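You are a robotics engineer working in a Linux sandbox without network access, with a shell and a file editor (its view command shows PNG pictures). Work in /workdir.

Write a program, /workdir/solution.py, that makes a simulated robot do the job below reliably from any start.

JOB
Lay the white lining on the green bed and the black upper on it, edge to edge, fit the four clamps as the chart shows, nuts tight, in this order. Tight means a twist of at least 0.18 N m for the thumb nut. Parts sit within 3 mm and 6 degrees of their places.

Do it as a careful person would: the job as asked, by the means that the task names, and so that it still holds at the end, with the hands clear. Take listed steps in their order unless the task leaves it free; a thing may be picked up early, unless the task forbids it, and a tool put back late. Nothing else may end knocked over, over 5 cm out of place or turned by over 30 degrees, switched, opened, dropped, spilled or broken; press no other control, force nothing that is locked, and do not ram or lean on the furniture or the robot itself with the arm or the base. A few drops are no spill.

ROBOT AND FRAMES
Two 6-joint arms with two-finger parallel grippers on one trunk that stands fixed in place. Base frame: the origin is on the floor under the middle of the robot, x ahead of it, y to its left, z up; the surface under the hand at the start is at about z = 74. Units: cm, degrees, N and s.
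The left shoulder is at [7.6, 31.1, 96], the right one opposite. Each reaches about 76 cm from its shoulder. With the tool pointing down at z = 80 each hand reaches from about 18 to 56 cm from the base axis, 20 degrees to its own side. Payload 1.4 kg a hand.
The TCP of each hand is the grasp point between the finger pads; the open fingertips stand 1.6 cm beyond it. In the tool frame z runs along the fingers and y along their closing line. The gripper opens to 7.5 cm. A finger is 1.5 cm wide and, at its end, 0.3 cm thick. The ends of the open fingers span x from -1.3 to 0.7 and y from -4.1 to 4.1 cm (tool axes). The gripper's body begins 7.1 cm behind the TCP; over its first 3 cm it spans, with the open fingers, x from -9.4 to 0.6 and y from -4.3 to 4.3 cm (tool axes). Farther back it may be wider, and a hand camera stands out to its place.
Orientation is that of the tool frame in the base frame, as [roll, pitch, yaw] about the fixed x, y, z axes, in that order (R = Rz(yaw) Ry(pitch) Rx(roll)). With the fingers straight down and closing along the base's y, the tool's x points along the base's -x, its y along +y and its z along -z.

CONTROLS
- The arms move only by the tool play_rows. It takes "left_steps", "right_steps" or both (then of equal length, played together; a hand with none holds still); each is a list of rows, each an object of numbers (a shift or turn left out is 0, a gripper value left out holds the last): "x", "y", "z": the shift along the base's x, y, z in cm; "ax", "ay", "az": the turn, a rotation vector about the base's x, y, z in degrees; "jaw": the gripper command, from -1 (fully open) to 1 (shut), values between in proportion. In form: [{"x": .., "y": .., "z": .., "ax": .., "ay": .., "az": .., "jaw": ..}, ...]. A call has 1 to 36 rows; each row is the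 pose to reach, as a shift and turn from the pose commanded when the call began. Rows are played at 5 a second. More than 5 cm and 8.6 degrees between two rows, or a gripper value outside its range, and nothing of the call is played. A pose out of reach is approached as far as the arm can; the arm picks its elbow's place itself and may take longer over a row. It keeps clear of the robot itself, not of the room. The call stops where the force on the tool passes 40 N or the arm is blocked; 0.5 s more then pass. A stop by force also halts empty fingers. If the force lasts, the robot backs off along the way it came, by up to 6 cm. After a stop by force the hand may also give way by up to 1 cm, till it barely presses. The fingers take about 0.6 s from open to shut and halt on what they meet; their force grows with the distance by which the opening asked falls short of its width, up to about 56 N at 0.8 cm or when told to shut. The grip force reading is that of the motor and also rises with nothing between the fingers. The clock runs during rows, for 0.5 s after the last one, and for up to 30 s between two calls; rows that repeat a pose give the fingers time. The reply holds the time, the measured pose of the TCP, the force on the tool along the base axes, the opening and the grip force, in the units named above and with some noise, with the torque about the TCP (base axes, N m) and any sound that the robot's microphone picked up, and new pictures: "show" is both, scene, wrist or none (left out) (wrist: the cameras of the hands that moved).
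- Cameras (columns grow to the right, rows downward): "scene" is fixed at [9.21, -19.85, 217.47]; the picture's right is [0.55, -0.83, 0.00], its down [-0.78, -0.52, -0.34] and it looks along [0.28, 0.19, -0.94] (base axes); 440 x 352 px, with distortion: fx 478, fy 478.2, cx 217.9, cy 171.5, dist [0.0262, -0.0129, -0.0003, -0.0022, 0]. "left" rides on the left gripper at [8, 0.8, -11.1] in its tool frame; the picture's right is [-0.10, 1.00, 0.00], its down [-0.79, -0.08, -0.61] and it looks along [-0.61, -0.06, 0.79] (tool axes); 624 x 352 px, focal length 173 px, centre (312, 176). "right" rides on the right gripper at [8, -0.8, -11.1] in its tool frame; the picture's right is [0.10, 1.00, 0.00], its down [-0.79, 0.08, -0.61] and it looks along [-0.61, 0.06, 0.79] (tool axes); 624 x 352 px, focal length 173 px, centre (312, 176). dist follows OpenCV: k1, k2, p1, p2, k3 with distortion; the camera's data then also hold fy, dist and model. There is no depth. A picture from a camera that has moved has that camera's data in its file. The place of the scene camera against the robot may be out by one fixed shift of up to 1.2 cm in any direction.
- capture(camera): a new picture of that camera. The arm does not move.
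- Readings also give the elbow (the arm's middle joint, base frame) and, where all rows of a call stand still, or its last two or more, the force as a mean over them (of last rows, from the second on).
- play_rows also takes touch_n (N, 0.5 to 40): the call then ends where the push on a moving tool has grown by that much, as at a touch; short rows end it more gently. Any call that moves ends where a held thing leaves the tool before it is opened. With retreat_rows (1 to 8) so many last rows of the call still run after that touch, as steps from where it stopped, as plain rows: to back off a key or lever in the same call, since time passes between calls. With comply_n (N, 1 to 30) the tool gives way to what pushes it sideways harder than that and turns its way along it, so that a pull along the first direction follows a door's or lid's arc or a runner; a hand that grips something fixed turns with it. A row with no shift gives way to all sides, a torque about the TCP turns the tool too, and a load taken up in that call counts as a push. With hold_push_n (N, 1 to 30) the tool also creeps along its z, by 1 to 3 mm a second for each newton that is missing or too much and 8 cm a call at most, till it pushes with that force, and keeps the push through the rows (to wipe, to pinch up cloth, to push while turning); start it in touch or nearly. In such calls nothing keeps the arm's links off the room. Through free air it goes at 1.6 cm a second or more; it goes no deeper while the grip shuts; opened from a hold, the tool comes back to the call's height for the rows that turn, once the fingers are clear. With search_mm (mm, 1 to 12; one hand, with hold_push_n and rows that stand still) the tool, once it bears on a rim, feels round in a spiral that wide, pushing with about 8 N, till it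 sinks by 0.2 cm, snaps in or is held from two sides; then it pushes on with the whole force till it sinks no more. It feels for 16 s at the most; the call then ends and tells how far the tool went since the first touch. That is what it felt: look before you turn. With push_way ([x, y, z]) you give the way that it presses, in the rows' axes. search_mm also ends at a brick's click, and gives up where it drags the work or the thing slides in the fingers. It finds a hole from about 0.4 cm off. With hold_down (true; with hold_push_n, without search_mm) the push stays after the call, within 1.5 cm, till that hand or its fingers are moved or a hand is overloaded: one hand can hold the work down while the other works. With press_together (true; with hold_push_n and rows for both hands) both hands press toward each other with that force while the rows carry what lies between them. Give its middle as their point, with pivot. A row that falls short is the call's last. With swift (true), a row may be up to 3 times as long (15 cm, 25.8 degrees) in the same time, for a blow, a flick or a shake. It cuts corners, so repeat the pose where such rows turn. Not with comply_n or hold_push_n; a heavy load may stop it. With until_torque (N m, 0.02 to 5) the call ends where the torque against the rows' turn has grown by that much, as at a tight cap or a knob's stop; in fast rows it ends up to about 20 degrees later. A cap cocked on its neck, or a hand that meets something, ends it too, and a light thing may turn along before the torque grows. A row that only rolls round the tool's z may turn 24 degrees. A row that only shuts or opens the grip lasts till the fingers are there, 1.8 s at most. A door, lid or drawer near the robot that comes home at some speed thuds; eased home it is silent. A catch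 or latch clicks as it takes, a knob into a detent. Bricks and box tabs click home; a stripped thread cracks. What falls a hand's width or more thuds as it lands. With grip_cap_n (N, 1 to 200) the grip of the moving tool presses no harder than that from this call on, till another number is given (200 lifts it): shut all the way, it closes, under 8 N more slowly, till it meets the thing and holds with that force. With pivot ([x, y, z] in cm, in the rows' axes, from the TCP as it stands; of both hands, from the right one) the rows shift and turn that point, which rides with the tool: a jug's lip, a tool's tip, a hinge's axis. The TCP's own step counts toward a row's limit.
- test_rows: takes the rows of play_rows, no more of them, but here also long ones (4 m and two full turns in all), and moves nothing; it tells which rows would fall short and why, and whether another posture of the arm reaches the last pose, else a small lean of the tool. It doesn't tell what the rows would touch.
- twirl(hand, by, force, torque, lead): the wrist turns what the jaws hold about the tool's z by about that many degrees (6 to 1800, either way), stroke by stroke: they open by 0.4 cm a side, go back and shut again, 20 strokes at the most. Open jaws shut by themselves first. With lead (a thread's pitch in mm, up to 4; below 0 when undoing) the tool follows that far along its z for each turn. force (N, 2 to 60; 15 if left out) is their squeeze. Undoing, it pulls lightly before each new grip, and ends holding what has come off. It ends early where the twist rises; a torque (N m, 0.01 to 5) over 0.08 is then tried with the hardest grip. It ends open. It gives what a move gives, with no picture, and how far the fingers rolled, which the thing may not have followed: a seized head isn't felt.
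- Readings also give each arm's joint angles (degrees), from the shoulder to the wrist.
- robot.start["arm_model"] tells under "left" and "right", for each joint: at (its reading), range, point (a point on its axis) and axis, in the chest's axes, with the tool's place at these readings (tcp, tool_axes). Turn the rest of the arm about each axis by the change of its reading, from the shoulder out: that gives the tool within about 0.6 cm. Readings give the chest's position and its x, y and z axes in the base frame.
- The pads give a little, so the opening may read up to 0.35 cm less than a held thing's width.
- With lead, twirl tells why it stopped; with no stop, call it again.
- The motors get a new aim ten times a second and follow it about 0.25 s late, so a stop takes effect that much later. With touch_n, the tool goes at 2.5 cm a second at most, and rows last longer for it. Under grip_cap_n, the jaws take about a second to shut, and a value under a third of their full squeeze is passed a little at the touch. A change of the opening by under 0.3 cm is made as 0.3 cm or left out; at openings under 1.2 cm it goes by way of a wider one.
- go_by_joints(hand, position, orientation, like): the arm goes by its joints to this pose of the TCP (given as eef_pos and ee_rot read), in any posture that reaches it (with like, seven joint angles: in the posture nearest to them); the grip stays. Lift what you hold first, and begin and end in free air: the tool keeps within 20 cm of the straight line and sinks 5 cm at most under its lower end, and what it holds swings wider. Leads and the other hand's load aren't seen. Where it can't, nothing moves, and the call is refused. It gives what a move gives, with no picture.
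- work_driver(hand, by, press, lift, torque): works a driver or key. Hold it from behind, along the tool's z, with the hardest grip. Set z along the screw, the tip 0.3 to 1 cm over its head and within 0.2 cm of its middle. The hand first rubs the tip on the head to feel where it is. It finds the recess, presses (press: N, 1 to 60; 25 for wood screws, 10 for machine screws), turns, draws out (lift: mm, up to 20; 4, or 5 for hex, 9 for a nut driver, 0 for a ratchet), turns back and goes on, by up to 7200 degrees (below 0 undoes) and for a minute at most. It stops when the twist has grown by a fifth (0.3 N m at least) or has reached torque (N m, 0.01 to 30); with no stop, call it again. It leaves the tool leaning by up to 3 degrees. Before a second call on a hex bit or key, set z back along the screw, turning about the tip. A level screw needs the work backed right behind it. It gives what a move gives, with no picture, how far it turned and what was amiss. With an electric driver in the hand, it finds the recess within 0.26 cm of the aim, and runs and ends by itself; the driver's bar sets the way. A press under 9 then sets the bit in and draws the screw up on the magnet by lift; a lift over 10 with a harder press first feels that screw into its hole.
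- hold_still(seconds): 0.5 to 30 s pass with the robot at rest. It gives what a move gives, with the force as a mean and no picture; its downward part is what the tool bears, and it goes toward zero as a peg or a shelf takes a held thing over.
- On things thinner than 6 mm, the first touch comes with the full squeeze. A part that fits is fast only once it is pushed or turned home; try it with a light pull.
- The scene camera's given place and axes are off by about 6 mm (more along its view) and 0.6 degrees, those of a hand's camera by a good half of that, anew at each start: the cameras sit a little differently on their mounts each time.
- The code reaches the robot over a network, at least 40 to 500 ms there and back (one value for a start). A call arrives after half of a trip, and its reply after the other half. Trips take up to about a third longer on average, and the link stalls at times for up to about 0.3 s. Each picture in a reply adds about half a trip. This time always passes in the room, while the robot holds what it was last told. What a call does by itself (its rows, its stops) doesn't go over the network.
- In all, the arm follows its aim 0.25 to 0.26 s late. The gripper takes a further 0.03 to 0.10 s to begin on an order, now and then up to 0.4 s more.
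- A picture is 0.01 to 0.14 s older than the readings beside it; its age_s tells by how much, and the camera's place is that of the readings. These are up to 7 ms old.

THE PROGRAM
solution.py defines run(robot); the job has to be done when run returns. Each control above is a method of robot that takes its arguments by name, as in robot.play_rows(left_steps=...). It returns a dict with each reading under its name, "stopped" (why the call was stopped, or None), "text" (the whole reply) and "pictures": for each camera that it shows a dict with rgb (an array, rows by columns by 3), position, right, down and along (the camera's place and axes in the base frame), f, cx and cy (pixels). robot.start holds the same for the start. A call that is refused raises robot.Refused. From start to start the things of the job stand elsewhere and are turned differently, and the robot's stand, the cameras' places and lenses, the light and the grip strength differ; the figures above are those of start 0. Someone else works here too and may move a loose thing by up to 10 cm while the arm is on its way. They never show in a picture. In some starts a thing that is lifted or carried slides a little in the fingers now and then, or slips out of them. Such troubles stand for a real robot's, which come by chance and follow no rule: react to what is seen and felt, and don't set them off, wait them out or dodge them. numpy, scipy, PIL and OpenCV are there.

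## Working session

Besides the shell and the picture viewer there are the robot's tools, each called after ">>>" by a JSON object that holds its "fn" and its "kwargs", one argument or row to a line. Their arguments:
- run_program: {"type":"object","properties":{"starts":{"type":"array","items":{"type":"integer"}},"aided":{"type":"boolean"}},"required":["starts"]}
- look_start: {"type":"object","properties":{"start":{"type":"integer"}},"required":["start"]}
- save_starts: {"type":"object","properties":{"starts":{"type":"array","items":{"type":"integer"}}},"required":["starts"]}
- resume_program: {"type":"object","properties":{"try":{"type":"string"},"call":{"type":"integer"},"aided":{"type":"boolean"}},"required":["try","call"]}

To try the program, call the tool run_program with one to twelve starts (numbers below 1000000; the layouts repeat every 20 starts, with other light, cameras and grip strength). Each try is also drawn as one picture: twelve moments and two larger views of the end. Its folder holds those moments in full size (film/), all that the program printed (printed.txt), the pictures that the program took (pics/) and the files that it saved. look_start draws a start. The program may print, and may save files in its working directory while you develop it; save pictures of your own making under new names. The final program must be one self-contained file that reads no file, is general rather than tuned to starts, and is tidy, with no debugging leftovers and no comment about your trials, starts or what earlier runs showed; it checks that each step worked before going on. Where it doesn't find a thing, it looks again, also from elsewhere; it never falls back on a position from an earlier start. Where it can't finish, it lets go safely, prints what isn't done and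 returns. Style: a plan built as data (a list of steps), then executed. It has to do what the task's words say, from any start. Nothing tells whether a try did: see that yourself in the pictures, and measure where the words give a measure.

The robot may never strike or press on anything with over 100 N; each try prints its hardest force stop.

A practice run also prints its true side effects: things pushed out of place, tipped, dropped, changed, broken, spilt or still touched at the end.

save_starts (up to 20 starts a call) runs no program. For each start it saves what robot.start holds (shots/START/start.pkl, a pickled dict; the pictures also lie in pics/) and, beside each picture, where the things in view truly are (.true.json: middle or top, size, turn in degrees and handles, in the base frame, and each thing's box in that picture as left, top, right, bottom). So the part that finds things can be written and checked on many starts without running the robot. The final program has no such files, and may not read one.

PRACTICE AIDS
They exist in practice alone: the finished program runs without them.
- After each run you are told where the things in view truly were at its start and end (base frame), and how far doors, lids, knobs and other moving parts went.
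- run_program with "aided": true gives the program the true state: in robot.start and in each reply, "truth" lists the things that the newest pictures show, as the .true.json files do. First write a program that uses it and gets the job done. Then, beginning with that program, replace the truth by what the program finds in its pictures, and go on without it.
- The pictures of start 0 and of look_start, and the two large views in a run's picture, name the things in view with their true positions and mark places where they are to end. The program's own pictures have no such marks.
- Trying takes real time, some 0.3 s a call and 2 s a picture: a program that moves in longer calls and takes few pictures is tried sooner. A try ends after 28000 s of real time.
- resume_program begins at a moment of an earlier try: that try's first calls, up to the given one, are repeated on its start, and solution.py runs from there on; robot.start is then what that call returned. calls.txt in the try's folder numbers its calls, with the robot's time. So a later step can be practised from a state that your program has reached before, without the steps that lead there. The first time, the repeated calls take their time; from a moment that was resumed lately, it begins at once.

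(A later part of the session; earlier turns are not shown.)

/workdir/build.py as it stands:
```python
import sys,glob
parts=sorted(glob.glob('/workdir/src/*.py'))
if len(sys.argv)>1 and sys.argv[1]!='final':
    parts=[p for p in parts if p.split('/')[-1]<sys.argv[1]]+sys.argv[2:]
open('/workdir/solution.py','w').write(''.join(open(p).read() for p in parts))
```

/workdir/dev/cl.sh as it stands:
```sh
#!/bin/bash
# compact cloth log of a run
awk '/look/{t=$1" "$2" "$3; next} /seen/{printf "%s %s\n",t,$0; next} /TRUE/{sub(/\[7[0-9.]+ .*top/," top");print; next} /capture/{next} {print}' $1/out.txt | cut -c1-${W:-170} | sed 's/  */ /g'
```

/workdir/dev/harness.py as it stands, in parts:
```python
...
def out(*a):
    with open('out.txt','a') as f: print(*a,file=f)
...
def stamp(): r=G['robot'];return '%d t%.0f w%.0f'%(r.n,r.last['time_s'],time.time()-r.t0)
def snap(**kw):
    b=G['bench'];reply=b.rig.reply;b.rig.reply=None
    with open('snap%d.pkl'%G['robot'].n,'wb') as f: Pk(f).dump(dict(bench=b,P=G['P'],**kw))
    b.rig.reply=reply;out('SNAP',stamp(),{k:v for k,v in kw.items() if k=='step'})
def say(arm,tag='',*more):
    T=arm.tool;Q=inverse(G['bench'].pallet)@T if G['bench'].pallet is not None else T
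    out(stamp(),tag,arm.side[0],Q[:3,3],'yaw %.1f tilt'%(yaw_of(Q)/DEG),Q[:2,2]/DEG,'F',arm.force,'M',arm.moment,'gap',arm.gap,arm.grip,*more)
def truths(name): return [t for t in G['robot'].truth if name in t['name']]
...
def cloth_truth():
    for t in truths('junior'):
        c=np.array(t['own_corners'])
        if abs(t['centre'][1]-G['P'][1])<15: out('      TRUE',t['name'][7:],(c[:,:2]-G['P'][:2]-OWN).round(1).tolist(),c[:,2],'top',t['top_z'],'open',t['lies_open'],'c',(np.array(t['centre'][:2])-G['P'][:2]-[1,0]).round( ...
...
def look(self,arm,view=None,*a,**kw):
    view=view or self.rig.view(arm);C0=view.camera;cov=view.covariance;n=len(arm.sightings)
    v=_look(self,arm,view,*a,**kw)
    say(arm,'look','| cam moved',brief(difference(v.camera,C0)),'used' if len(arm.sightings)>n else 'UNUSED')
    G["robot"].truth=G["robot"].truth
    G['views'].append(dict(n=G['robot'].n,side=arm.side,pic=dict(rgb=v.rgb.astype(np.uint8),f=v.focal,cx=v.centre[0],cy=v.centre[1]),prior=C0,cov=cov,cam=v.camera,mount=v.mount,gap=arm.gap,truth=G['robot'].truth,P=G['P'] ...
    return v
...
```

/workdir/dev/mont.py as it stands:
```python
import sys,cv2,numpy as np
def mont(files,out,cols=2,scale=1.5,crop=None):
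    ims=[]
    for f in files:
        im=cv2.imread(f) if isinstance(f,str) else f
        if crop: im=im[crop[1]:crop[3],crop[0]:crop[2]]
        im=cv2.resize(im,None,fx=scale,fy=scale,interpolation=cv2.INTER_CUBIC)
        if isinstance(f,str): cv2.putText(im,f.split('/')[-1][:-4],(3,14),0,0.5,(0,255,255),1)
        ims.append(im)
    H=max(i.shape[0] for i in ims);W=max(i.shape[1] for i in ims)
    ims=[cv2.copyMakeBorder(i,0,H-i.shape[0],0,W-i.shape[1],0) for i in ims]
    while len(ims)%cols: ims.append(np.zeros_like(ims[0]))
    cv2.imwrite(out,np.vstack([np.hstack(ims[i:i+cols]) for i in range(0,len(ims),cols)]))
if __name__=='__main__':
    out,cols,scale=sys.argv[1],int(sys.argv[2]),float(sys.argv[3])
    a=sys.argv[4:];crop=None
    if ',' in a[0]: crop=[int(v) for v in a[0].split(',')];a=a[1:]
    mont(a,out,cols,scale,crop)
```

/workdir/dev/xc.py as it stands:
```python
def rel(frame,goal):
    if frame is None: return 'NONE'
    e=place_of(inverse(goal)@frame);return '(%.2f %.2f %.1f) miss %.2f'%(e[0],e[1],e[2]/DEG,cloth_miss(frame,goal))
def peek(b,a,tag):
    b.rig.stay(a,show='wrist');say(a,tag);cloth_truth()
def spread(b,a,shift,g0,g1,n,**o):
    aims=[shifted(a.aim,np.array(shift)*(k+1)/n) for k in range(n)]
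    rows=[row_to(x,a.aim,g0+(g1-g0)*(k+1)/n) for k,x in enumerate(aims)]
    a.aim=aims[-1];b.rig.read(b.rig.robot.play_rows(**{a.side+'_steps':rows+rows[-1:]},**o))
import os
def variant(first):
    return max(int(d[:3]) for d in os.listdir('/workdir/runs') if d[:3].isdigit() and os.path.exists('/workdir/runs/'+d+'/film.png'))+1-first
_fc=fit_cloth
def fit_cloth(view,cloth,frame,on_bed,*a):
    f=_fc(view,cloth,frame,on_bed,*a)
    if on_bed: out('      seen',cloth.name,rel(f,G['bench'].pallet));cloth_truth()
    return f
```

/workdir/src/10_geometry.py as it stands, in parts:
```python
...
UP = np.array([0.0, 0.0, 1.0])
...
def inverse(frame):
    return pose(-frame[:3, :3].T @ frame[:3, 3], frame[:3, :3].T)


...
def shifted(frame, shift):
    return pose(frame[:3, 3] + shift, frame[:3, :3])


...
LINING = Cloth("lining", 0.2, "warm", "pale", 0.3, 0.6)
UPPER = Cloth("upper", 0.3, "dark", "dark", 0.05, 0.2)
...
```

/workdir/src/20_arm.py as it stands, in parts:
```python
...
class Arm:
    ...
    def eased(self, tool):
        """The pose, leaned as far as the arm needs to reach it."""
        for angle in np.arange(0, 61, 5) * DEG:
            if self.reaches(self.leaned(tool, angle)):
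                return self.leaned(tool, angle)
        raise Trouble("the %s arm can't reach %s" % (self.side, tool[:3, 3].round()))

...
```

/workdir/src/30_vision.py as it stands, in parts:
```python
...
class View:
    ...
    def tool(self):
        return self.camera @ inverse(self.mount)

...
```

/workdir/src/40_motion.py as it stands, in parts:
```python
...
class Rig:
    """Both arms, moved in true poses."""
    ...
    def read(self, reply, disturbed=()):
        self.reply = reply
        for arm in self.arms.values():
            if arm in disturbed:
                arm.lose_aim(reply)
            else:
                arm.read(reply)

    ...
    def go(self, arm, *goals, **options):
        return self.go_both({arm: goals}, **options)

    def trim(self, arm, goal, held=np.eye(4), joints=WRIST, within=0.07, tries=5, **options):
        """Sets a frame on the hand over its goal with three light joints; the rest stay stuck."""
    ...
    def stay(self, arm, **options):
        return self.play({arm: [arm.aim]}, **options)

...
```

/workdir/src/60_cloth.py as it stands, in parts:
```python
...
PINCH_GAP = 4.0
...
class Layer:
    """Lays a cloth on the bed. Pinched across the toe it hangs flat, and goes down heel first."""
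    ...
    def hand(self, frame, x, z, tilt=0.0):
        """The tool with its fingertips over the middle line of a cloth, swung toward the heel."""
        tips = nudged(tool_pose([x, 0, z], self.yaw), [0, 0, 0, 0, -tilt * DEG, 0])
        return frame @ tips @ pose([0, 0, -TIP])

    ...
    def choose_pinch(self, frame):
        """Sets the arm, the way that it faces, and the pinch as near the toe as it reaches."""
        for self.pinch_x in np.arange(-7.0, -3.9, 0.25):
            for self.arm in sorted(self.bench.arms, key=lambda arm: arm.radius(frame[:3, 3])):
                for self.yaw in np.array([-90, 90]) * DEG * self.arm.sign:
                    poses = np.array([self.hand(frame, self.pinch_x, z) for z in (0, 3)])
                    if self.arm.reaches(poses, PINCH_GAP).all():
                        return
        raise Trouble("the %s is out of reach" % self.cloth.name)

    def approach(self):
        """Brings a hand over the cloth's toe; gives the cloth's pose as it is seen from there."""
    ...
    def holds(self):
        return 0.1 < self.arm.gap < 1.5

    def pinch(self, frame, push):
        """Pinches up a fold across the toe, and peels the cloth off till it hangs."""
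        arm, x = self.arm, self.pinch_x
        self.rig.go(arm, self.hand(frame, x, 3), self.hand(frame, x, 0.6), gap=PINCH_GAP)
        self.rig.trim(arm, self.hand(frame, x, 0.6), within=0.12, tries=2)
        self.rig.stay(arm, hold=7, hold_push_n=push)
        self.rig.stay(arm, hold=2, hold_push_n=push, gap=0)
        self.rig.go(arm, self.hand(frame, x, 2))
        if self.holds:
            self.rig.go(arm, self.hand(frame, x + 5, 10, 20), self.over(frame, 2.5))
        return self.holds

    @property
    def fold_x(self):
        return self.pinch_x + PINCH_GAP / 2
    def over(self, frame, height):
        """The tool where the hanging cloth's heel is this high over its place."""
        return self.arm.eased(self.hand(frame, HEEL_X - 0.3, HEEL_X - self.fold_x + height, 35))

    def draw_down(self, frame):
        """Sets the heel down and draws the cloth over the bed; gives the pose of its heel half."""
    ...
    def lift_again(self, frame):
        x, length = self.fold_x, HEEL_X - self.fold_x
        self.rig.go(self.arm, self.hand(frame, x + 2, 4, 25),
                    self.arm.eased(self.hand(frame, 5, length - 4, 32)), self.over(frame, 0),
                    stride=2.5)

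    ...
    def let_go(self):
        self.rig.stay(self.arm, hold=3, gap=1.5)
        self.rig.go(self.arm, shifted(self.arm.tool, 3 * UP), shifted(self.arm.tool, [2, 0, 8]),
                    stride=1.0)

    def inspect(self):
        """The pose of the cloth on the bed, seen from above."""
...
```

View /workdir/v/m.png

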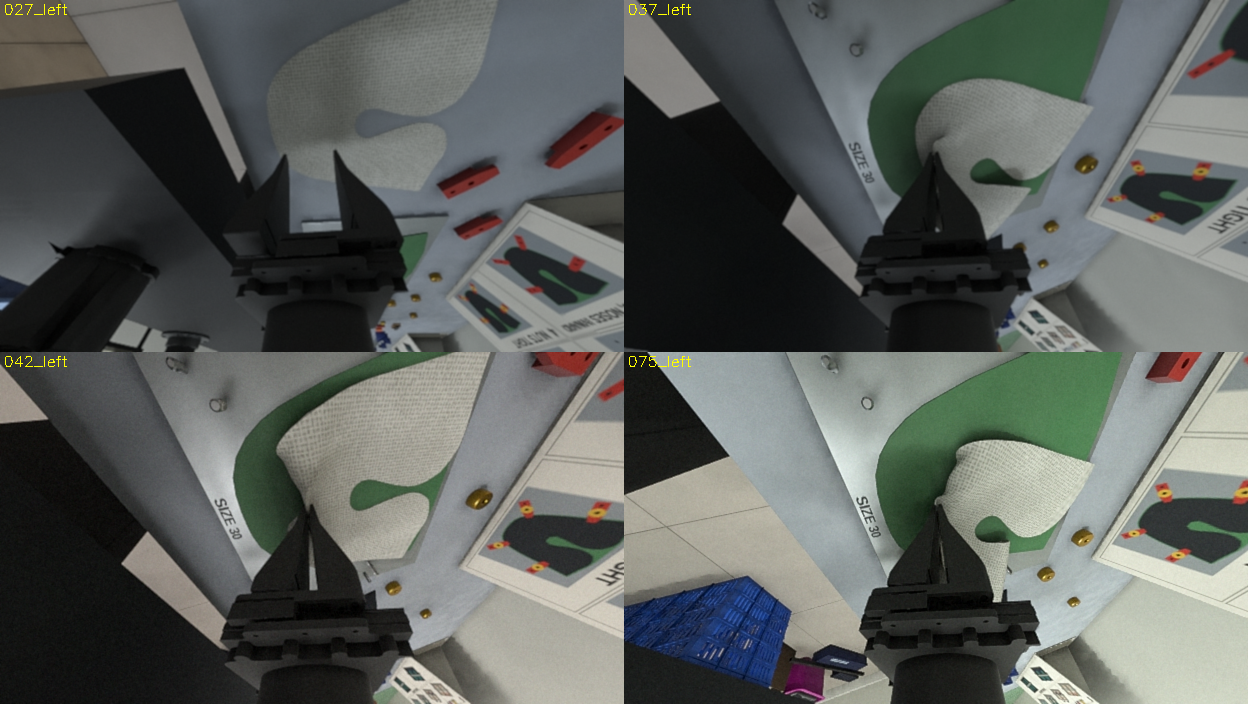

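```bash
cd /workdir && echo "041_start2 16" > dev/resume.txt && cat > dev/x10.py <<'E'
def experiment(b,st):
    rig=b.rig
    for c,tests in ((LINING,((-6.5,6),(-6,6),(-5.5,6),(-6,4),(-6,9),(-5,6))),(UPPER,((-6.5,6),(-6,6),(-5.5,6)))):
        L=Layer(b,c);F=L.approach();a=L.arm
        for x,push in tests:
            rig.go(a, L.hand(F, x, 3), L.hand(F, x, 0.6), gap=PINCH_GAP)
            rig.trim(a, L.hand(F, x, 0.6), within=0.12, tries=2)
            rig.stay(a, hold=7, hold_push_n=push);z=a.tool[2,3]
            rig.stay(a, hold=2, hold_push_n=push, gap=0);g=a.gap,a.grip
            rig.go(a, L.hand(F, x, 2),show='wrist');out(stamp(),c.name,x,push,'z %.2f'%z,g,a.gap,a.grip)
            rig.stay(a,gap=4,hold=2);rig.go(a,L.hand(F,x+2,6),show='wrist')
            G_=fit_cloth(b.look(a),c,F,False);out('   moved',rel(G_,F),truths(c.name)[0]['top_z'])
            if G_ is not None: F=G_
E
python3 build.py 70 dev/harness.py dev/xc.py dev/x10.py
```

```text
(no output)
```

>>> {"fn": "resume_program", "kwargs": {
  "try": "041_start2",
  "call": 16,
  "aided": true
}}

```text
start 2: the program ran to its end; ended at 202 s after 64 calls; force stops 0; side effects: none; picture: runs/042_start2/film.png
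truly, at the start (base frame, cm): junior lining middle [40.2, 21.0, 74.1], its own corners [[48.5, 10.1, 74.1], [48.5, 31.9, 74.1], [30.4, 25.8, 74.1], [30.4, 16.2, 74.1]], 100% lying open; junior upper middle [40.2, -42.0, 74.2], its own corners [[48.5, -52.9, 74.2], [48.5, -31.1, 74.2], [30.4, -37.2, 74.2], [30.4, -46.8, 74.2]], 100% lying open; finger clamp middle [59.7, -0.6, 74.8], turned -104.0 degrees; finger clamp middle [53.9, 18.8, 74.8], turned 162.0 degrees; finger clamp middle [74.8, 23.6, 74.8], turned 68.0 degrees; finger clamp middle [58.4, 11.9, 74.8], turned 11.0 degrees; thumb nut middle [69.1, -46.5, 74.7], turned 69.0 degrees; thumb nut middle [55.6, -29.5, 74.7], turned -82.0 degrees; thumb nut middle [54.4, -52.5, 74.7], turned 59.0 degrees; thumb nut middle [59.7, -22.3, 74.7], turned -123.0 degrees
truly, at the end (base frame, cm): junior lining middle [35.9, 18.9, 74.2], its own corners [[39.1, 5.6, 74.1], [47.7, 25.8, 74.1], [28.7, 26.7, 74.1], [25.5, 18.7, 74.1]], 100% lying open; junior upper middle [40.6, -41.2, 74.2], its own corners [[50.6, -50.7, 74.2], [46.9, -29.0, 74.2], [30.4, -38.4, 74.2], [31.8, -47.2, 74.2]], 100% lying open; finger clamp middle [59.7, -0.6, 74.8], turned -104.0 degrees; finger clamp middle [53.9, 18.8, 74.8], turned 162.0 degrees; finger clamp middle [74.8, 23.6, 74.8], turned 68.0 degrees; finger clamp middle [58.4, 11.9, 74.8], turned 11.0 degrees; thumb nut middle [69.1, -46.5, 74.7], turned 69.0 degrees; thumb nut middle [55.6, -29.5, 74.7], turned -82.0 degrees; thumb nut middle [54.4, -52.5, 74.7], turned 59.0 degrees; thumb nut middle [59.7, -22.3, 74.7], turned -123.0 degrees; left insole middle [39.3, -63.7, 75.2], turned -90.0 degrees; side pad middle [54.5, -63.5, 74.4], turned -90.0 degrees; left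 midsole middle [39.3, -73.5, 74.7], turned -90.0 degrees; ball pad middle [54.5, -69.0, 74.4], turned -90.0 degrees; shank middle [60.7, -69.0, 75.2], turned 0.0 degrees; shank rest middle [60.7, -69.0, 74.5], turned -90.0 degrees
```

```bash
cd /workdir && d=$(ls -d runs/* | tail -1); dev/cl.sh $d; ls $d/pics/*.png | xargs -n1 basename | tr '\n' ' '
```

```text
23 t74 w26 lining -6.5 6 z 75.57 (0.28, 10.1) 0.28 9.7
 moved (-0.97 -0.38 -3.6) miss 1.91 74.8
31 t90 w49 lining -6 6 z 75.55 (0.31, 9.9) 0.28 8.3
 moved (-1.01 -0.49 -5.8) miss 2.56 74.9
37 t103 w74 lining -5.5 6 z 75.61 (0.28, 18.8) 0.28 18.8
 moved NONE 74.9
43 t116 w101 lining -6 4 z 75.58 (0.28, 12.4) 0.28 11.8
 moved (-1.22 -0.69 -8.3) miss 3.47 75.0
49 t130 w131 lining -6 9 z 75.58 (0.28, 13.8) 0.28 14.0
 moved NONE 75.0
57 t145 w163 lining -5 6 z 75.63 (0.28, 13.3) 0.28 13.5
 moved (-1.01 -0.80 -5.1) miss 2.56 75.0
66 t173 w208 upper -6.5 6 z 75.69 (0.39, 16.4) 0.39 15.7
 moved (-0.30 -0.00 -1.1) miss 0.55 74.8
72 t186 w242 upper -6 6 z 75.73 (0.39, 15.0) 0.39 13.5
 moved (0.12 -0.04 -0.4) miss 0.21 74.8
78 t199 w266 upper -5.5 6 z 75.77 (0.36, 17.1) 0.36 16.9
 moved (0.51 0.78 10.9) miss 3.65 75.0
END 80 t202 w271
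023_right.png 024_left.png 024_right.png 027_left.png 033_left.png 035_left.png 043_left.png 045_left.png 051_left.png 053_left.png 059_left.png 061_left.png 066_left.png 069_left.png 076_left.png 079_left.png 080_left.png 080_right.png 083_right.png 088_right.png 091_right.png 096_right.png 098_right.png 103_right.png 105_right.png 
```

```bash
cd /workdir && echo "041_start19 134" > dev/resume.txt && python3 - <<'E'
p='src/60_cloth.py';s=open(p).read()
s=s.replace("np.arange(-7.0, -3.9, 0.25)","np.arange(-6.0, -3.9, 0.25)")
s=s.replace('''        return 0.1 < self.arm.gap < 1.5
''','''        """Whether a fold is between the fingers: not nothing, nor the bare edge."""
        return 1.12 * self.cloth.thickness < self.arm.gap < 1.5
''')
s=s.replace('''            self.rig.go(arm, self.hand(frame, x + 5, 10, 20), self.over(frame, 2.5))
        return self.holds
''','''            self.rig.go(arm, self.hand(frame, x + 5, 10, 20), self.over(frame, 2.5))
        else:
            self.let_go()
        return self.holds
''')
s=s.replace('''        return 1.12 * self.cloth.thickness < self.arm.gap < 1.5''','''        return 1.12 * self.cloth.thickness < self.arm.gap < 1.0''')
open(p,'w').write(s)
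E
cat > dev/x11.py <<'E'
def measure(b,L,x0):
    v=b.look(L.arm,covered=True)
    for x in x0: f=_fc(v,L.cloth,L.goal,True,lambda p:p[:,0]>x);out('   x>',x,rel(f,L.goal))
    cloth_truth()
def experiment(b,st):
    rig=b.rig
    if 'L' not in st:
        L=Layer(b,UPPER);F=L.approach();L.pinch(F,6);aim=L.goal
        for k in range(2):
            seen=L.draw_down(aim)
            if k==0: L.lift_again(aim);aim=L.goal@inverse(seen)@aim
        snap(L=L,aim=aim);dx,z,tilt,gap=1.2,4,35,1.5
    else:
        L,aim=st['L'],st['aim'];dx,z,tilt,gap=eval(open('/workdir/dev/variant.txt').read())
    a=L.arm
    rig.go(a,a.eased(L.hand(aim,L.fold_x+dx,z,tilt)),stride=1.2,show='wrist');measure(b,L,(0,2.5))
    rig.stay(a,hold=3,gap=gap);peek(b,a,'opened')
    rig.go(a, shifted(a.tool, 3 * UP), shifted(a.tool, [2, 0, 6]),stride=1.5)
    seen=L.inspect();snap(L=L,seen=seen)
E
python3 build.py 70 dev/harness.py dev/xc.py dev/x11.py
```

```text
(no output)
```

>>> {"fn": "resume_program", "kwargs": {
  "try": "041_start19",
  "call": 134,
  "aided": true
}}

```text
start 19: the program ran to its end; ended at 292 s after 14 calls; force stops 0; side effects: none; picture: runs/043_start19/film.png
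truly, at the start (base frame, cm): junior lining middle [30.2, 36.0, 74.1], its own corners [[38.5, 25.1, 74.1], [38.5, 46.9, 74.1], [20.4, 40.8, 74.1], [20.4, 31.2, 74.1]], 100% lying open; junior upper middle [30.2, -27.0, 74.2], its own corners [[38.5, -37.9, 74.2], [38.5, -16.1, 74.2], [20.4, -22.2, 74.2], [20.4, -31.8, 74.2]], 100% lying open; finger clamp middle [43.6, 27.4, 74.8], turned -140.0 degrees; finger clamp middle [66.9, 32.5, 74.8], turned 85.0 degrees; finger clamp middle [53.2, 32.0, 74.8], turned 73.0 degrees; finger clamp middle [49.8, 16.8, 74.8], turned -129.0 degrees; thumb nut middle [53.4, -37.0, 74.7], turned -170.0 degrees; thumb nut middle [50.0, -4.0, 74.7], turned -149.0 degrees; thumb nut middle [43.2, -23.2, 74.7], turned 151.0 degrees; thumb nut middle [49.3, -18.6, 74.7], turned -90.0 degrees; left insole middle [29.3, -48.7, 75.2], turned -90.0 degrees; chart middle [66.0, 1.7, 87.3], turned -85.0 degrees; insole rest middle [29.3, -48.7, 74.5], turned -90.0 degrees; side pad middle [44.5, -48.5, 74.4], turned -90.0 degrees
truly, at the end (base frame, cm): junior lining middle [33.6, 4.6, 75.3], its own corners [[41.8, -6.2, 75.5], [41.9, 15.5, 75.2], [24.0, 9.0, 75.2], [24.1, 0.0, 75.4]], 100% lying open; junior upper middle [30.5, -27.2, 74.2], its own corners [[38.7, -38.2, 74.2], [39.0, -16.4, 74.2], [20.8, -22.3, 74.2], [20.7, -31.9, 74.2]], 100% lying open; finger clamp middle [43.6, 27.4, 74.8], turned -140.0 degrees; finger clamp middle [66.9, 32.5, 74.8], turned 85.0 degrees; finger clamp middle [53.2, 32.0, 74.8], turned 73.0 degrees; finger clamp middle [49.8, 16.8, 74.8], turned -129.0 degrees; thumb nut middle [53.4, -37.0, 74.7], turned -170.0 degrees; thumb nut middle [50.0, -4.0, 74.7], turned -149.0 degrees; thumb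 nut middle [43.2, -23.2, 74.7], turned 151.0 degrees; thumb nut middle [49.3, -18.6, 74.7], turned -90.0 degrees; chart middle [66.0, 1.7, 87.3], turned -85.0 degrees
```

```bash
cd /workdir && d=$(ls -d runs/* | tail -1); dev/cl.sh $d; python3 dev/mont.py v/m.png 2 1 $(ls $d/pics/*right.png | tail -4)
```

```text
 ! 143 play_rows stopped in row 2 (right hand): the held thing left the tool; the commanded pose is now the measured one ['stopped in row 2 (right hand): the held thing
147 t289 w38 seen upper NONE
 TRUE lining [[-0.2, 0.2], [-0.1, 0.1], [0.1, -0.3], [0.2, 0.3]] top 75.8 open 1.0 c [-0.1 0.1]
Traceback (most recent call last):
 File "solution.py", line 1561, in run
 try: experiment(G['bench'],st)
 ~~~~~~~~~~^^^^^^^^^^^^^^^
 File "solution.py", line 1592, in experiment
147 t289 w38 if k==0: L.lift_again(aim);aim=L.goal@inverse(seen)@aim
 ~~~~~~~^^^^^^
 File "solution.py", line 34, in inverse
 return pose(-frame[:3, :3].T @ frame[:3, 3], frame[:3, :3].T)
 ~~~~~^^^^^^^^
TypeError: 'NoneType' object is not subscriptable

END 148 t292 w40
```

View /workdir/v/m.png

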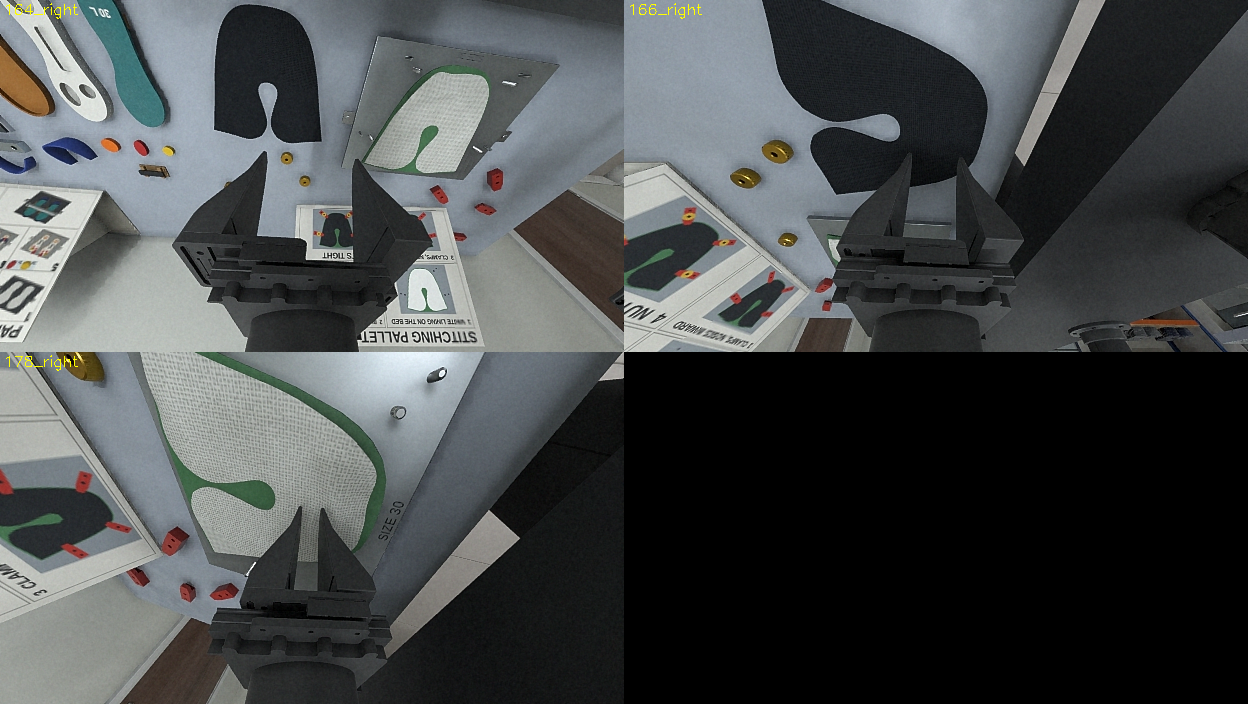

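```bash
cd /workdir && grep -n '!' runs/043_start19/out.txt | cut -c1-600; sed -n 135,150p runs/043_start19/calls.txt | tr '\n' ';'; ls runs/043_start19; grep -c "left the tool" runs/0[34]*/out.txt | grep -v ":0"; grep -h "left the tool" runs/041_start2/out.txt | cut -c1-200
```

```text
4:   ! 143 play_rows stopped in row 2 (right hand): the held thing left the tool; the commanded pose is now the measured one ['stopped in row 2 (right hand): the held thing left the tool; the commanded pose is now the measured one']
135 256.5 s play_rows;136 259.9 s play_rows;137 263.4 s play_rows;138 264.7 s play_rows;139 265.6 s play_rows;140 266.4 s play_rows;141 268.7 s play_rows;142 274.7 s play_rows;143 276.2 s play_rows;144 277.9 s play_rows;145 280.5 s play_rows;146 284.0 s play_rows;147 288.9 s play_rows;148 291.6 s play_rows;calls.txt
film
film.png
out.txt
pics
printed.txt
solution.py
views.pkl
runs/043_start19/out.txt:1
```

```bash
cd /workdir && python3 - <<'E'
import re
for r,a,b in (('042_start2',17,80),('041_start2',19,33),('041_start19',134,146)):
    t=[float(l.split()[1]) for l in open('/workdir/runs/%s/calls.txt'%r)]
    print(r,[(k+1,round(t[k]-t[k-1],1)) for k in range(a,b)])
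E
cat >> dev/xc.py <<'E'
_stay=Rig.stay
def stay(self,arm,**o):
    r=_stay(self,arm,**o)
    if 'hold_push_n' in o: say(arm,'push',o,'aim below %.2f'%(arm.read_pose[2,3]-arm.aim[2,3]))
    return r
Rig.stay=stay
E
sed -i 's/F=L.approach();L.pinch(F,6);aim=L.goal/aim=L.goal\n        while not L.pinch(L.approach(),6): out("again")/' dev/x11.py; python3 build.py 70 dev/harness.py dev/xc.py dev/x11.py
```

```text
042_start2 [(18, 2.9), (19, 5.7), (20, 1.2), (21, 2.2), (22, 6.0), (23, 1.0), (24, 1.5), (25, 1.2), (26, 1.5), (27, 0.8), (28, 0.8), (29, 2.2), (30, 6.0), (31, 1.0), (32, 1.6), (33, 1.2), (34, 1.5), (35, 2.2), (36, 6.0), (37, 1.0), (38, 1.5), (39, 1.2), (40, 1.5), (41, 2.2), (42, 6.0), (43, 1.0), (44, 1.4), (45, 1.2), (46, 1.5), (47, 2.2), (48, 6.0), (49, 1.0), (50, 1.5), (51, 1.2), (52, 1.3), (53, 1.0), (54, 1.0), (55, 2.2), (56, 6.0), (57, 1.0), (58, 1.4), (59, 1.2), (60, 7.0), (61, 3.1), (62, 4.6), (63, 1.3), (64, 2.2), (65, 6.0), (66, 1.0), (67, 1.4), (68, 1.2), (69, 1.5), (70, 2.2), (71, 6.0), (72, 1.0), (73, 1.5), (74, 1.2), (75, 1.3), (76, 2.2), (77, 6.0), (78, 1.0), (79, 1.4), (80, 1.2)]
041_start2 [(20, 1.2), (21, 0.8), (22, 2.2), (23, 1.4), (24, 1.0), (25, 5.6), (26, 2.9), (27, 3.4), (28, 1.5), (29, 2.2), (30, 1.6), (31, 1.0), (32, 2.4), (33, 3.0)]
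041_start19 [(135, 2.6), (136, 3.4), (137, 3.4), (138, 1.4), (139, 0.8), (140, 0.9), (141, 2.3), (142, 6.0), (143, 1.1), (144, 2.4), (145, 3.4), (146, 5.0)]
```

>>> {"fn": "resume_program", "kwargs": {
  "try": "041_start19",
  "call": 134,
  "aided": true
}}

```text
start 19: the program ran to its end; ended at 303 s after 18 calls; force stops 0; side effects: junior upper is still touched; picture: runs/044_start19/film.png
truly, at the start (base frame, cm): junior lining middle [30.2, 36.0, 74.1], its own corners [[38.5, 25.1, 74.1], [38.5, 46.9, 74.1], [20.4, 40.8, 74.1], [20.4, 31.2, 74.1]], 100% lying open; junior upper middle [30.2, -27.0, 74.2], its own corners [[38.5, -37.9, 74.2], [38.5, -16.1, 74.2], [20.4, -22.2, 74.2], [20.4, -31.8, 74.2]], 100% lying open; finger clamp middle [43.6, 27.4, 74.8], turned -140.0 degrees; finger clamp middle [66.9, 32.5, 74.8], turned 85.0 degrees; finger clamp middle [53.2, 32.0, 74.8], turned 73.0 degrees; finger clamp middle [49.8, 16.8, 74.8], turned -129.0 degrees; thumb nut middle [53.4, -37.0, 74.7], turned -170.0 degrees; thumb nut middle [50.0, -4.0, 74.7], turned -149.0 degrees; thumb nut middle [43.2, -23.2, 74.7], turned 151.0 degrees; thumb nut middle [49.3, -18.6, 74.7], turned -90.0 degrees; left insole middle [29.3, -48.7, 75.2], turned -90.0 degrees; chart middle [66.0, 1.7, 87.3], turned -85.0 degrees; insole rest middle [29.3, -48.7, 74.5], turned -90.0 degrees; side pad middle [44.5, -48.5, 74.4], turned -90.0 degrees
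truly, at the end (base frame, cm): junior lining middle [33.6, 4.6, 75.3], its own corners [[41.8, -6.2, 75.5], [41.9, 15.5, 75.2], [24.0, 9.0, 75.2], [24.1, 0.0, 75.4]], 100% lying open; junior upper middle [53.7, -26.3, 76.6], its own corners [[49.6, -38.2, 77.6], [42.5, -21.0, 76.1], [60.4, -20.1, 78.6], [61.5, -28.1, 77.4]], 87% lying open; finger clamp middle [43.6, 27.4, 74.8], turned -140.0 degrees; finger clamp middle [66.9, 32.5, 74.8], turned 85.0 degrees; finger clamp middle [53.2, 32.0, 74.8], turned 73.0 degrees; finger clamp middle [49.8, 16.8, 74.8], turned -129.0 degrees; thumb nut middle [53.4, -37.0, 74.7], turned -170.0 degrees; thumb nut middle [50.0, -4.0, 74.7], turned -149.0 degrees; thumb nut middle [43.2, -23.2, 74.7], turned 151.0 degrees; thumb nut middle [49.3, -18.6, 74.7], turned -90.0 degrees; chart middle [66.0, 1.7, 87.3], turned -85.0 degrees; side pad middle [44.5, -48.5, 74.4], turned -90.0 degrees; shank middle [50.7, -54.0, 75.2], turned 0.0 degrees; shank rest middle [50.7, -54.0, 74.5], turned -90.0 degrees; ball pad middle [44.5, -54.0, 74.4], turned -90.0 degrees; left insole middle [29.3, -48.7, 75.2], turned -90.0 degrees
```

```bash
cd /workdir && d=$(ls -d runs/* | tail -1); W=230 dev/cl.sh $d; python3 dev/mont.py v/m.png 2 1 $(ls $d/pics/*right.png | tail -4)
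```

```text
141 t269 w14 push r [ -9.28 -31.57 75.66] yaw 89.7 tilt [ 0.45 -0.5 ] F [-0.4 0.3 8.72] M [0.09 0.19 0.04] gap 4.0 0.2 {'hold': 7, 'hold_push_n': 6} aim below 0.53
142 t275 w24 push r [ -9.04 -31.95 75.68] yaw 89.7 tilt [ 1.3 -1.75] F [-1.35 0.76 12.26] M [0.09 0.05 0.01] gap 0.38 17.7 {'hold': 2, 'hold_push_n': 6, 'gap': 0} aim below 0.53
again
150 t295 w52 push r [ 25.77 -27.75 75.92] yaw -86.5 tilt [-0.06 -0.29] F [-0.41 0.55 5.76] M [-0.14 -0.01 -0.12] gap 4.0 0.0 {'hold': 7, 'hold_push_n': 6} aim below 4.89
151 t302 w67 push r [ 26.08 -27.61 75.88] yaw -86.4 tilt [0.8 0.36] F [-1.05 0.49 9.55] M [-0.18 0.08 -0.05] gap 0.35 19.9 {'hold': 2, 'hold_push_n': 6, 'gap': 0} aim below 4.89
Traceback (most recent call last):
 File "solution.py", line 1561, in run
 try: experiment(G['bench'],st)
 ~~~~~~~~~~^^^^^^^^^^^^^^^
 File "solution.py", line 1596, in experiment
 while not L.pinch(L.approach(),6): out("again")
 ~~~~~~~^^^^^^^^^^^^^^^^
 File "solution.py", line 1357, in pinch
 self.rig.go(arm, self.hand(frame, x + 5, 10, 20), self.over(frame, 2.5))
 ~~~~~~~~~~~^^^^^^^^^^^^^^^^^^^^^^^^^^^^^^^^^^^^^^^^^^^^^^^^^^^^^^^^^^^^^
 File "solution.py", line 1002, in go
 return self.go_both({arm: goals}, **options)
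 ~~~~~~~~~~~~^^^^^^^^^^^^^^^^^^^^^^^^^
 File "solution.py", line 993, in go_both
 routes = {arm: self.route(arm, poses, stride, options.get("swift", False))
 ~~~~~~~~~~^^^^^^^^^^^^^^^^^^^^^^^^^^^^^^^^^^^^^^^^^^^^^^^^^
 File "solution.py", line 979, in route
 raise Trouble("the %s arm can't reach %s" % (arm.side, tool[:3, 3].round()))
<run_path>.Trouble: the right arm can't reach [ 56. -24. 82.]

END 152 t303 w71
```

```bash
cd /workdir && sed -n 141,153p runs/044_start19/calls.txt | tr '\n' ';'; cut -c1-160 runs/044_start19/out.txt | sed -n 1,12p; ls runs/044_start19/film runs/044_start19/pics/*.png | tr '\n' ' '; python3 dev/mont.py v/m.png 4 0.7 $(ls runs/044_start19/film/*.png | tail -8) $(ls runs/044_start19/pics/*right.png | tail -3)
```

```text
141 268.7 s play_rows;142 274.7 s play_rows;143 275.8 s play_rows;144 278.0 s play_rows;145 281.9 s play_rows;146 285.4 s play_rows;147 290.7 s play_rows;148 292.3 s play_rows;149 293.1 s play_rows;150 295.4 s play_rows;151 301.5 s play_rows;152 302.9 s play_rows;135 t256 w3 look l [-2.25 14.15 96.13] yaw 1.2 tilt [ 0.74 -0.08] F [ 4.  -2.1  1.6] M [-0.05 -0.07  0.06] gap 7.28 0.1 | cam moved [-0.07 -0.05 -0.05] [ 0.1  0
135 t256 w3 look r [ -2.15 -23.79  96.08] yaw 1.2 tilt [-0.01 -0.12] F [-4.8 -1.3 -1.2] M [ 0.   -0.07  0.01] gap 7.51 0.0 | cam moved [-0.04  0.12  0.05] [ 0.1
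137 t263 w8 look r [ -7.6  -31.42  81.64] yaw 89.9 tilt [-0.35  0.15] F [ 5.   1.3 -1.5] M [-0.03  0.08 -0.07] gap 4.0 0.0 | cam moved [0. 0. 0.] [0. 0. 0.] UNU
141 t269 w14 push r [ -9.28 -31.57  75.66] yaw 89.7 tilt [ 0.45 -0.5 ] F [-0.4   0.3   8.72] M [0.09 0.19 0.04] gap 4.0 0.2 {'hold': 7, 'hold_push_n': 6} aim be
142 t275 w24 push r [ -9.04 -31.95  75.68] yaw 89.7 tilt [ 1.3  -1.75] F [-1.35  0.76 12.26] M [0.09 0.05 0.01] gap 0.38 17.7 {'hold': 2, 'hold_push_n': 6, 'gap
again
145 t282 w36 look l [-2.91 14.38 96.02] yaw 1.3 tilt [-0.03  0.  ] F [-3.2  1.3 -1.4] M [ 0.02  0.   -0.05] gap 7.28 0.1 | cam moved [-0.05  0.01 -0.01] [ 0.1  
145 t282 w36 look r [ -1.86 -23.54  96.16] yaw 1.1 tilt [ 0.51 -0.55] F [-3.9 -2.3 -2.9] M [-0.04 -0.09  0.03] gap 7.51 0.1 | cam moved [0.03 0.03 0.03] [-0.  -
147 t291 w43 look r [ 23.69 -27.56  81.5 ] yaw -87.5 tilt [-0.82 -0.17] F [ 1.  -0.1  0.7] M [-0.04  0.08  0.08] gap 4.0 0.1 | cam moved [0. 0. 0.] [0. 0. 0.] U
150 t295 w52 push r [ 25.77 -27.75  75.92] yaw -86.5 tilt [-0.06 -0.29] F [-0.41  0.55  5.76] M [-0.14 -0.01 -0.12] gap 4.0 0.0 {'hold': 7, 'hold_push_n': 6} ai
151 t302 w67 push r [ 26.08 -27.61  75.88] yaw -86.4 tilt [0.8  0.36] F [-1.05  0.49  9.55] M [-0.18  0.08 -0.05] gap 0.35 19.9 {'hold': 2, 'hold_push_n': 6, 'g
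Traceback (most recent call last):
runs/044_start19/pics/163_left.png runs/044_start19/pics/164_left.png runs/044_start19/pics/164_right.png runs/044_start19/pics/166_right.png runs/044_start19/pics/175_left.png runs/044_start19/pics/175_right.png runs/044_start19/pics/178_right.png  runs/044_start19/film: 00_252s.png 01_252s.png 02_266s.png 03_266s.png 04_266s.png 05_282s.png 06_282s.png 07_301s.png 08_301s.png 09_301s.png 10_303s.png 11_303s.png 
```

View /workdir/v/m.png

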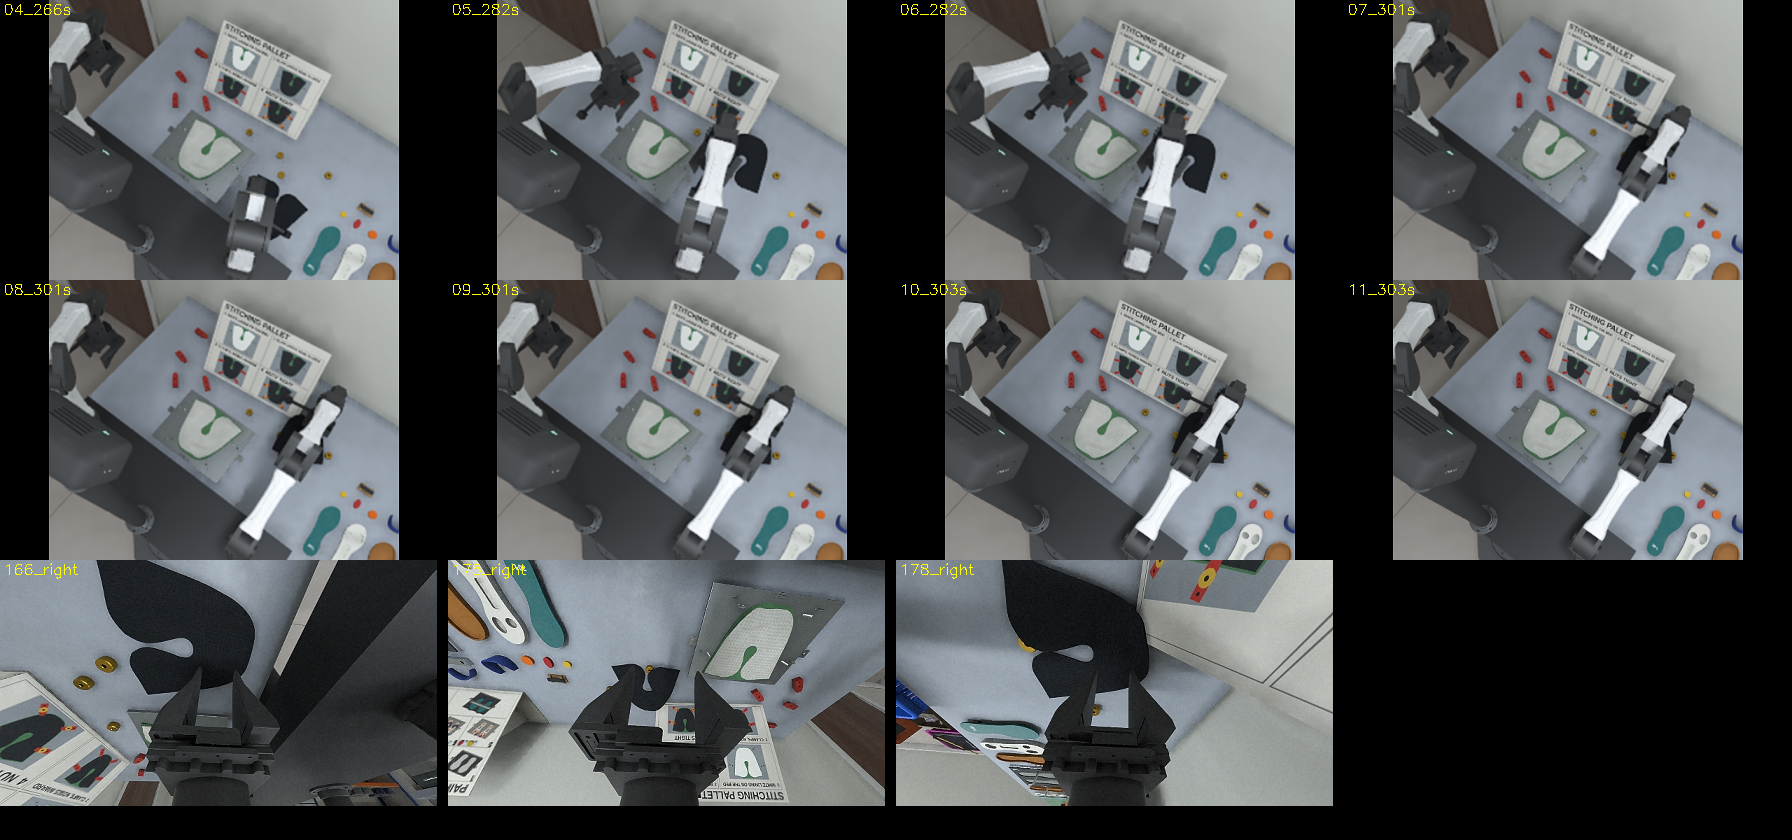

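```bash
cd /workdir && python3 - <<'E'
p='src/60_cloth.py';s=open(p).read()
s=s.replace('''        return 1.12 * self.cloth.thickness < self.arm.gap < 1.0''','''        return 0.15 < self.arm.gap < 1.0 and (self.arm.gap > 1.15 * self.cloth.thickness
                                              or self.arm.grip < 35)''')
open(p,'w').write(s)
p='dev/harness.py';s=open(p).read()
s=s.replace("            return r\n        return g","            if 'time_s' in r: open('calls2.txt','a').write('%d %.1f %s L %.2f %.0f R %.2f %.0f\\n'%(s.n,r['time_s'],name,r['left_finger_gap'],r['left_grip_force'],r['right_finger_gap'],r['right_grip_force']))\n            return r\n        return g")
open(p,'w').write(s)
E
python3 build.py 70 dev/harness.py dev/xc.py dev/x11.py
```

```text
(no output)
```

>>> {"fn": "resume_program", "kwargs": {
  "try": "041_start19",
  "call": 134,
  "aided": true
}}

```text
start 19: the program ran to its end; ended at 360 s after 40 calls; force stops 0; side effects: none; picture: runs/045_start19/film.png
truly, at the start (base frame, cm): junior lining middle [30.2, 36.0, 74.1], its own corners [[38.5, 25.1, 74.1], [38.5, 46.9, 74.1], [20.4, 40.8, 74.1], [20.4, 31.2, 74.1]], 100% lying open; junior upper middle [30.2, -27.0, 74.2], its own corners [[38.5, -37.9, 74.2], [38.5, -16.1, 74.2], [20.4, -22.2, 74.2], [20.4, -31.8, 74.2]], 100% lying open; finger clamp middle [43.6, 27.4, 74.8], turned -140.0 degrees; finger clamp middle [66.9, 32.5, 74.8], turned 85.0 degrees; finger clamp middle [53.2, 32.0, 74.8], turned 73.0 degrees; finger clamp middle [49.8, 16.8, 74.8], turned -129.0 degrees; thumb nut middle [53.4, -37.0, 74.7], turned -170.0 degrees; thumb nut middle [50.0, -4.0, 74.7], turned -149.0 degrees; thumb nut middle [43.2, -23.2, 74.7],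 turned 151.0 degrees; thumb nut middle [49.3, -18.6, 74.7], turned -90.0 degrees; left insole middle [29.3, -48.7, 75.2], turned -90.0 degrees; chart middle [66.0, 1.7, 87.3], turned -85.0 degrees; insole rest middle [29.3, -48.7, 74.5], turned -90.0 degrees; side pad middle [44.5, -48.5, 74.4], turned -90.0 degrees
truly, at the end (base frame, cm): junior lining middle [33.6, 4.6, 75.2], its own corners [[41.7, -6.3, 75.2], [41.9, 15.5, 75.2], [24.0, 9.1, 75.2], [23.9, 0.1, 75.3]], 100% lying open; junior upper middle [34.5, 4.3, 75.5], its own corners [[42.9, -6.5, 75.4], [42.7, 15.4, 75.5], [24.9, 8.7, 75.6], [24.8, -0.5, 75.8]], 100% lying open; finger clamp middle [43.6, 27.4, 74.8], turned -140.0 degrees; finger clamp middle [66.9, 32.5, 74.8], turned 85.0 degrees; finger clamp middle [53.2, 32.0, 74.8], turned 73.0 degrees; finger clamp middle [49.8, 16.8, 74.8], turned -129.0 degrees; thumb nut middle [53.4, -37.0, 74.7], turned -170.0 degrees; thumb nut middle [50.0, -4.0, 74.7], turned -149.0 degrees; thumb nut middle [43.2, -23.2, 74.7], turned 151.0 degrees; thumb nut middle [49.3, -18.6, 74.7], turned -90.0 degrees; chart middle [66.0, 1.7, 87.3], turned -85.0 degrees
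```

```bash
cd /workdir && d=$(ls -d runs/* | tail -1); W=200 dev/cl.sh $d; awk '{printf "%s:%s/%s ",$1,$8,$9}' $d/calls2.txt
```

```text
141 t269 w16 push r [ -9.24 -31.53 75.64] yaw 89.8 tilt [ 0.55 -0.5 ] F [-0.93 -0.1 9. ] M [0.09 0.19 0.01] gap 4.0 0.3 {'hold': 7, 'hold_push_n': 6} aim below 0.53
142 t275 w28 push r [ -9.16 -31.87 75.63] yaw 89.7 tilt [ 1. -1.75] F [-1.21 -0.12 11.35] M [0.1 0.05 0.01] gap 0.06 2.4 {'hold': 2, 'hold_push_n': 6, 'gap': 0} aim below 0.53
again
152 t296 w49 push r [ -8.83 -31.64 75.66] yaw 89.8 tilt [-1.04 0.55] F [-1.16 -1.5 9.13] M [ 0.1 -0.12 0.08] gap 3.94 0.0 {'hold': 7, 'hold_push_n': 6} aim below 0.53
153 t299 w55 push r [ -8.58 -31.71 75.67] yaw 89.4 tilt [-0.44 0.25] F [-0.04 0.32 11.53] M [0.01 0.03 0.03] gap 0.32 60.1 {'hold': 2, 'hold_push_n': 6, 'gap': 0} aim below 0.53
again
161 t323 w91 push r [ -9.03 -31.66 75.69] yaw 88.4 tilt [ 0.06 -0.11] F [-1.01 -1.46 9.33] M [ 0.13 -0.06 0.08] gap 4.0 0.1 {'hold': 7, 'hold_push_n': 6} aim below 0.53
162 t329 w110 push r [ -8.9 -31.7 75.69] yaw 88.6 tilt [ 0.45 -0.54] F [-0.26 -0.5 11.61] M [0.09 0.02 0.05] gap 0.41 15.1 {'hold': 2, 'hold_push_n': 6, 'gap': 0} aim below 0.53
166 t340 w150 seen upper (1.23 -0.27 -4.6) miss 2.32
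 TRUE lining [[-0.3, 0.1], [-0.1, 0.1], [0.1, -0.3], [-0.0, 0.4]] top 75.6 open 1.0 c [-0.1 0.1]
 TRUE upper [[0.7, -0.6], [2.1, -1.1], [3.5, -0.9], [2.5, 1.2]] top 78.0 open 1.0 c [ 1.6 -0.3]
169 t349 w182 seen upper (0.19 -0.11 -0.6) miss 0.36
 TRUE lining [[-0.3, 0.1], [-0.1, 0.1], [0.1, -0.2], [-0.0, 0.4]] top 75.4 open 1.0 c [-0.1 0.1]
 TRUE upper [[0.2, 0.1], [0.3, -0.3], [2.5, -1.5], [1.7, 1.0]] top 77.8 open 1.0 c [ 0.5 -0.1]
SNAP 169 t349 w182 {}
 x> 0 (0.61 -0.02 -0.3) miss 0.66
 x> 2.5 (0.60 -0.05 -0.2) miss 0.63
 TRUE lining [[-0.3, 0.1], [-0.1, 0.1], [0.1, -0.2], [0.1, 0.4]] top 75.8 open 1.0 c [-0.1 0.1]
 TRUE upper [[0.7, -0.2], [0.5, -0.1], [3.2, -1.4], [2.6, 1.0]] top 80.0 open 0.99 c [ 1.1 -0.2]
172 t354 w198 opened r [-4.7 -0.31 80.39] yaw 94.5 tilt [32.22 2.47] F [ 1.68 4.57 -1.7 ] M [-0.06 0.07 0.05] gap 1.48 0.4
 TRUE lining [[-0.3, 0.1], [-0.1, 0.1], [0.1, -0.3], [0.1, 0.4]] top 75.8 open 1.0 c [-0.1 0.1]
 TRUE upper [[0.9, -0.3], [0.6, 0.1], [2.2, -1.1], [2.4, 0.5]] top 79.8 open 1.0 c [ 1.3 -0.2]
174 t360 w208 seen upper (0.81 -0.32 1.3) miss 1.06
 TRUE lining [[-0.3, 0.1], [-0.1, 0.1], [0.1, -0.2], [-0.0, 0.4]] top 75.6 open 1.0 c [-0.1 0.1]
 TRUE upper [[0.9, -0.1], [0.7, -0.0], [1.0, -0.6], [0.9, -0.2]] top 76.2 open 1.0 c [ 0.8 -0.2]
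SNAP 174 t360 w208 {}
END 174 t360 w208
135:7.51/0 136:7.51/0 137:4.00/0 138:4.00/0 139:4.00/0 140:4.00/0 141:4.00/0 142:0.06/2 143:0.03/0 144:1.54/0 145:1.54/0 146:7.45/0 147:7.45/0 148:3.94/0 149:3.94/0 150:3.94/0 151:3.94/0 152:3.94/0 153:0.32/60 154:0.32/60 155:1.54/0 156:1.51/0 157:7.51/0 158:7.51/0 159:4.00/0 160:4.00/0 161:4.00/0 162:0.41/15 163:0.41/15 164:0.38/14 165:0.38/14 166:0.38/14 167:0.38/13 168:0.38/13 169:0.38/14 170:0.38/13 171:1.48/0 172:1.48/0 173:1.48/0 174:7.51/0 
```

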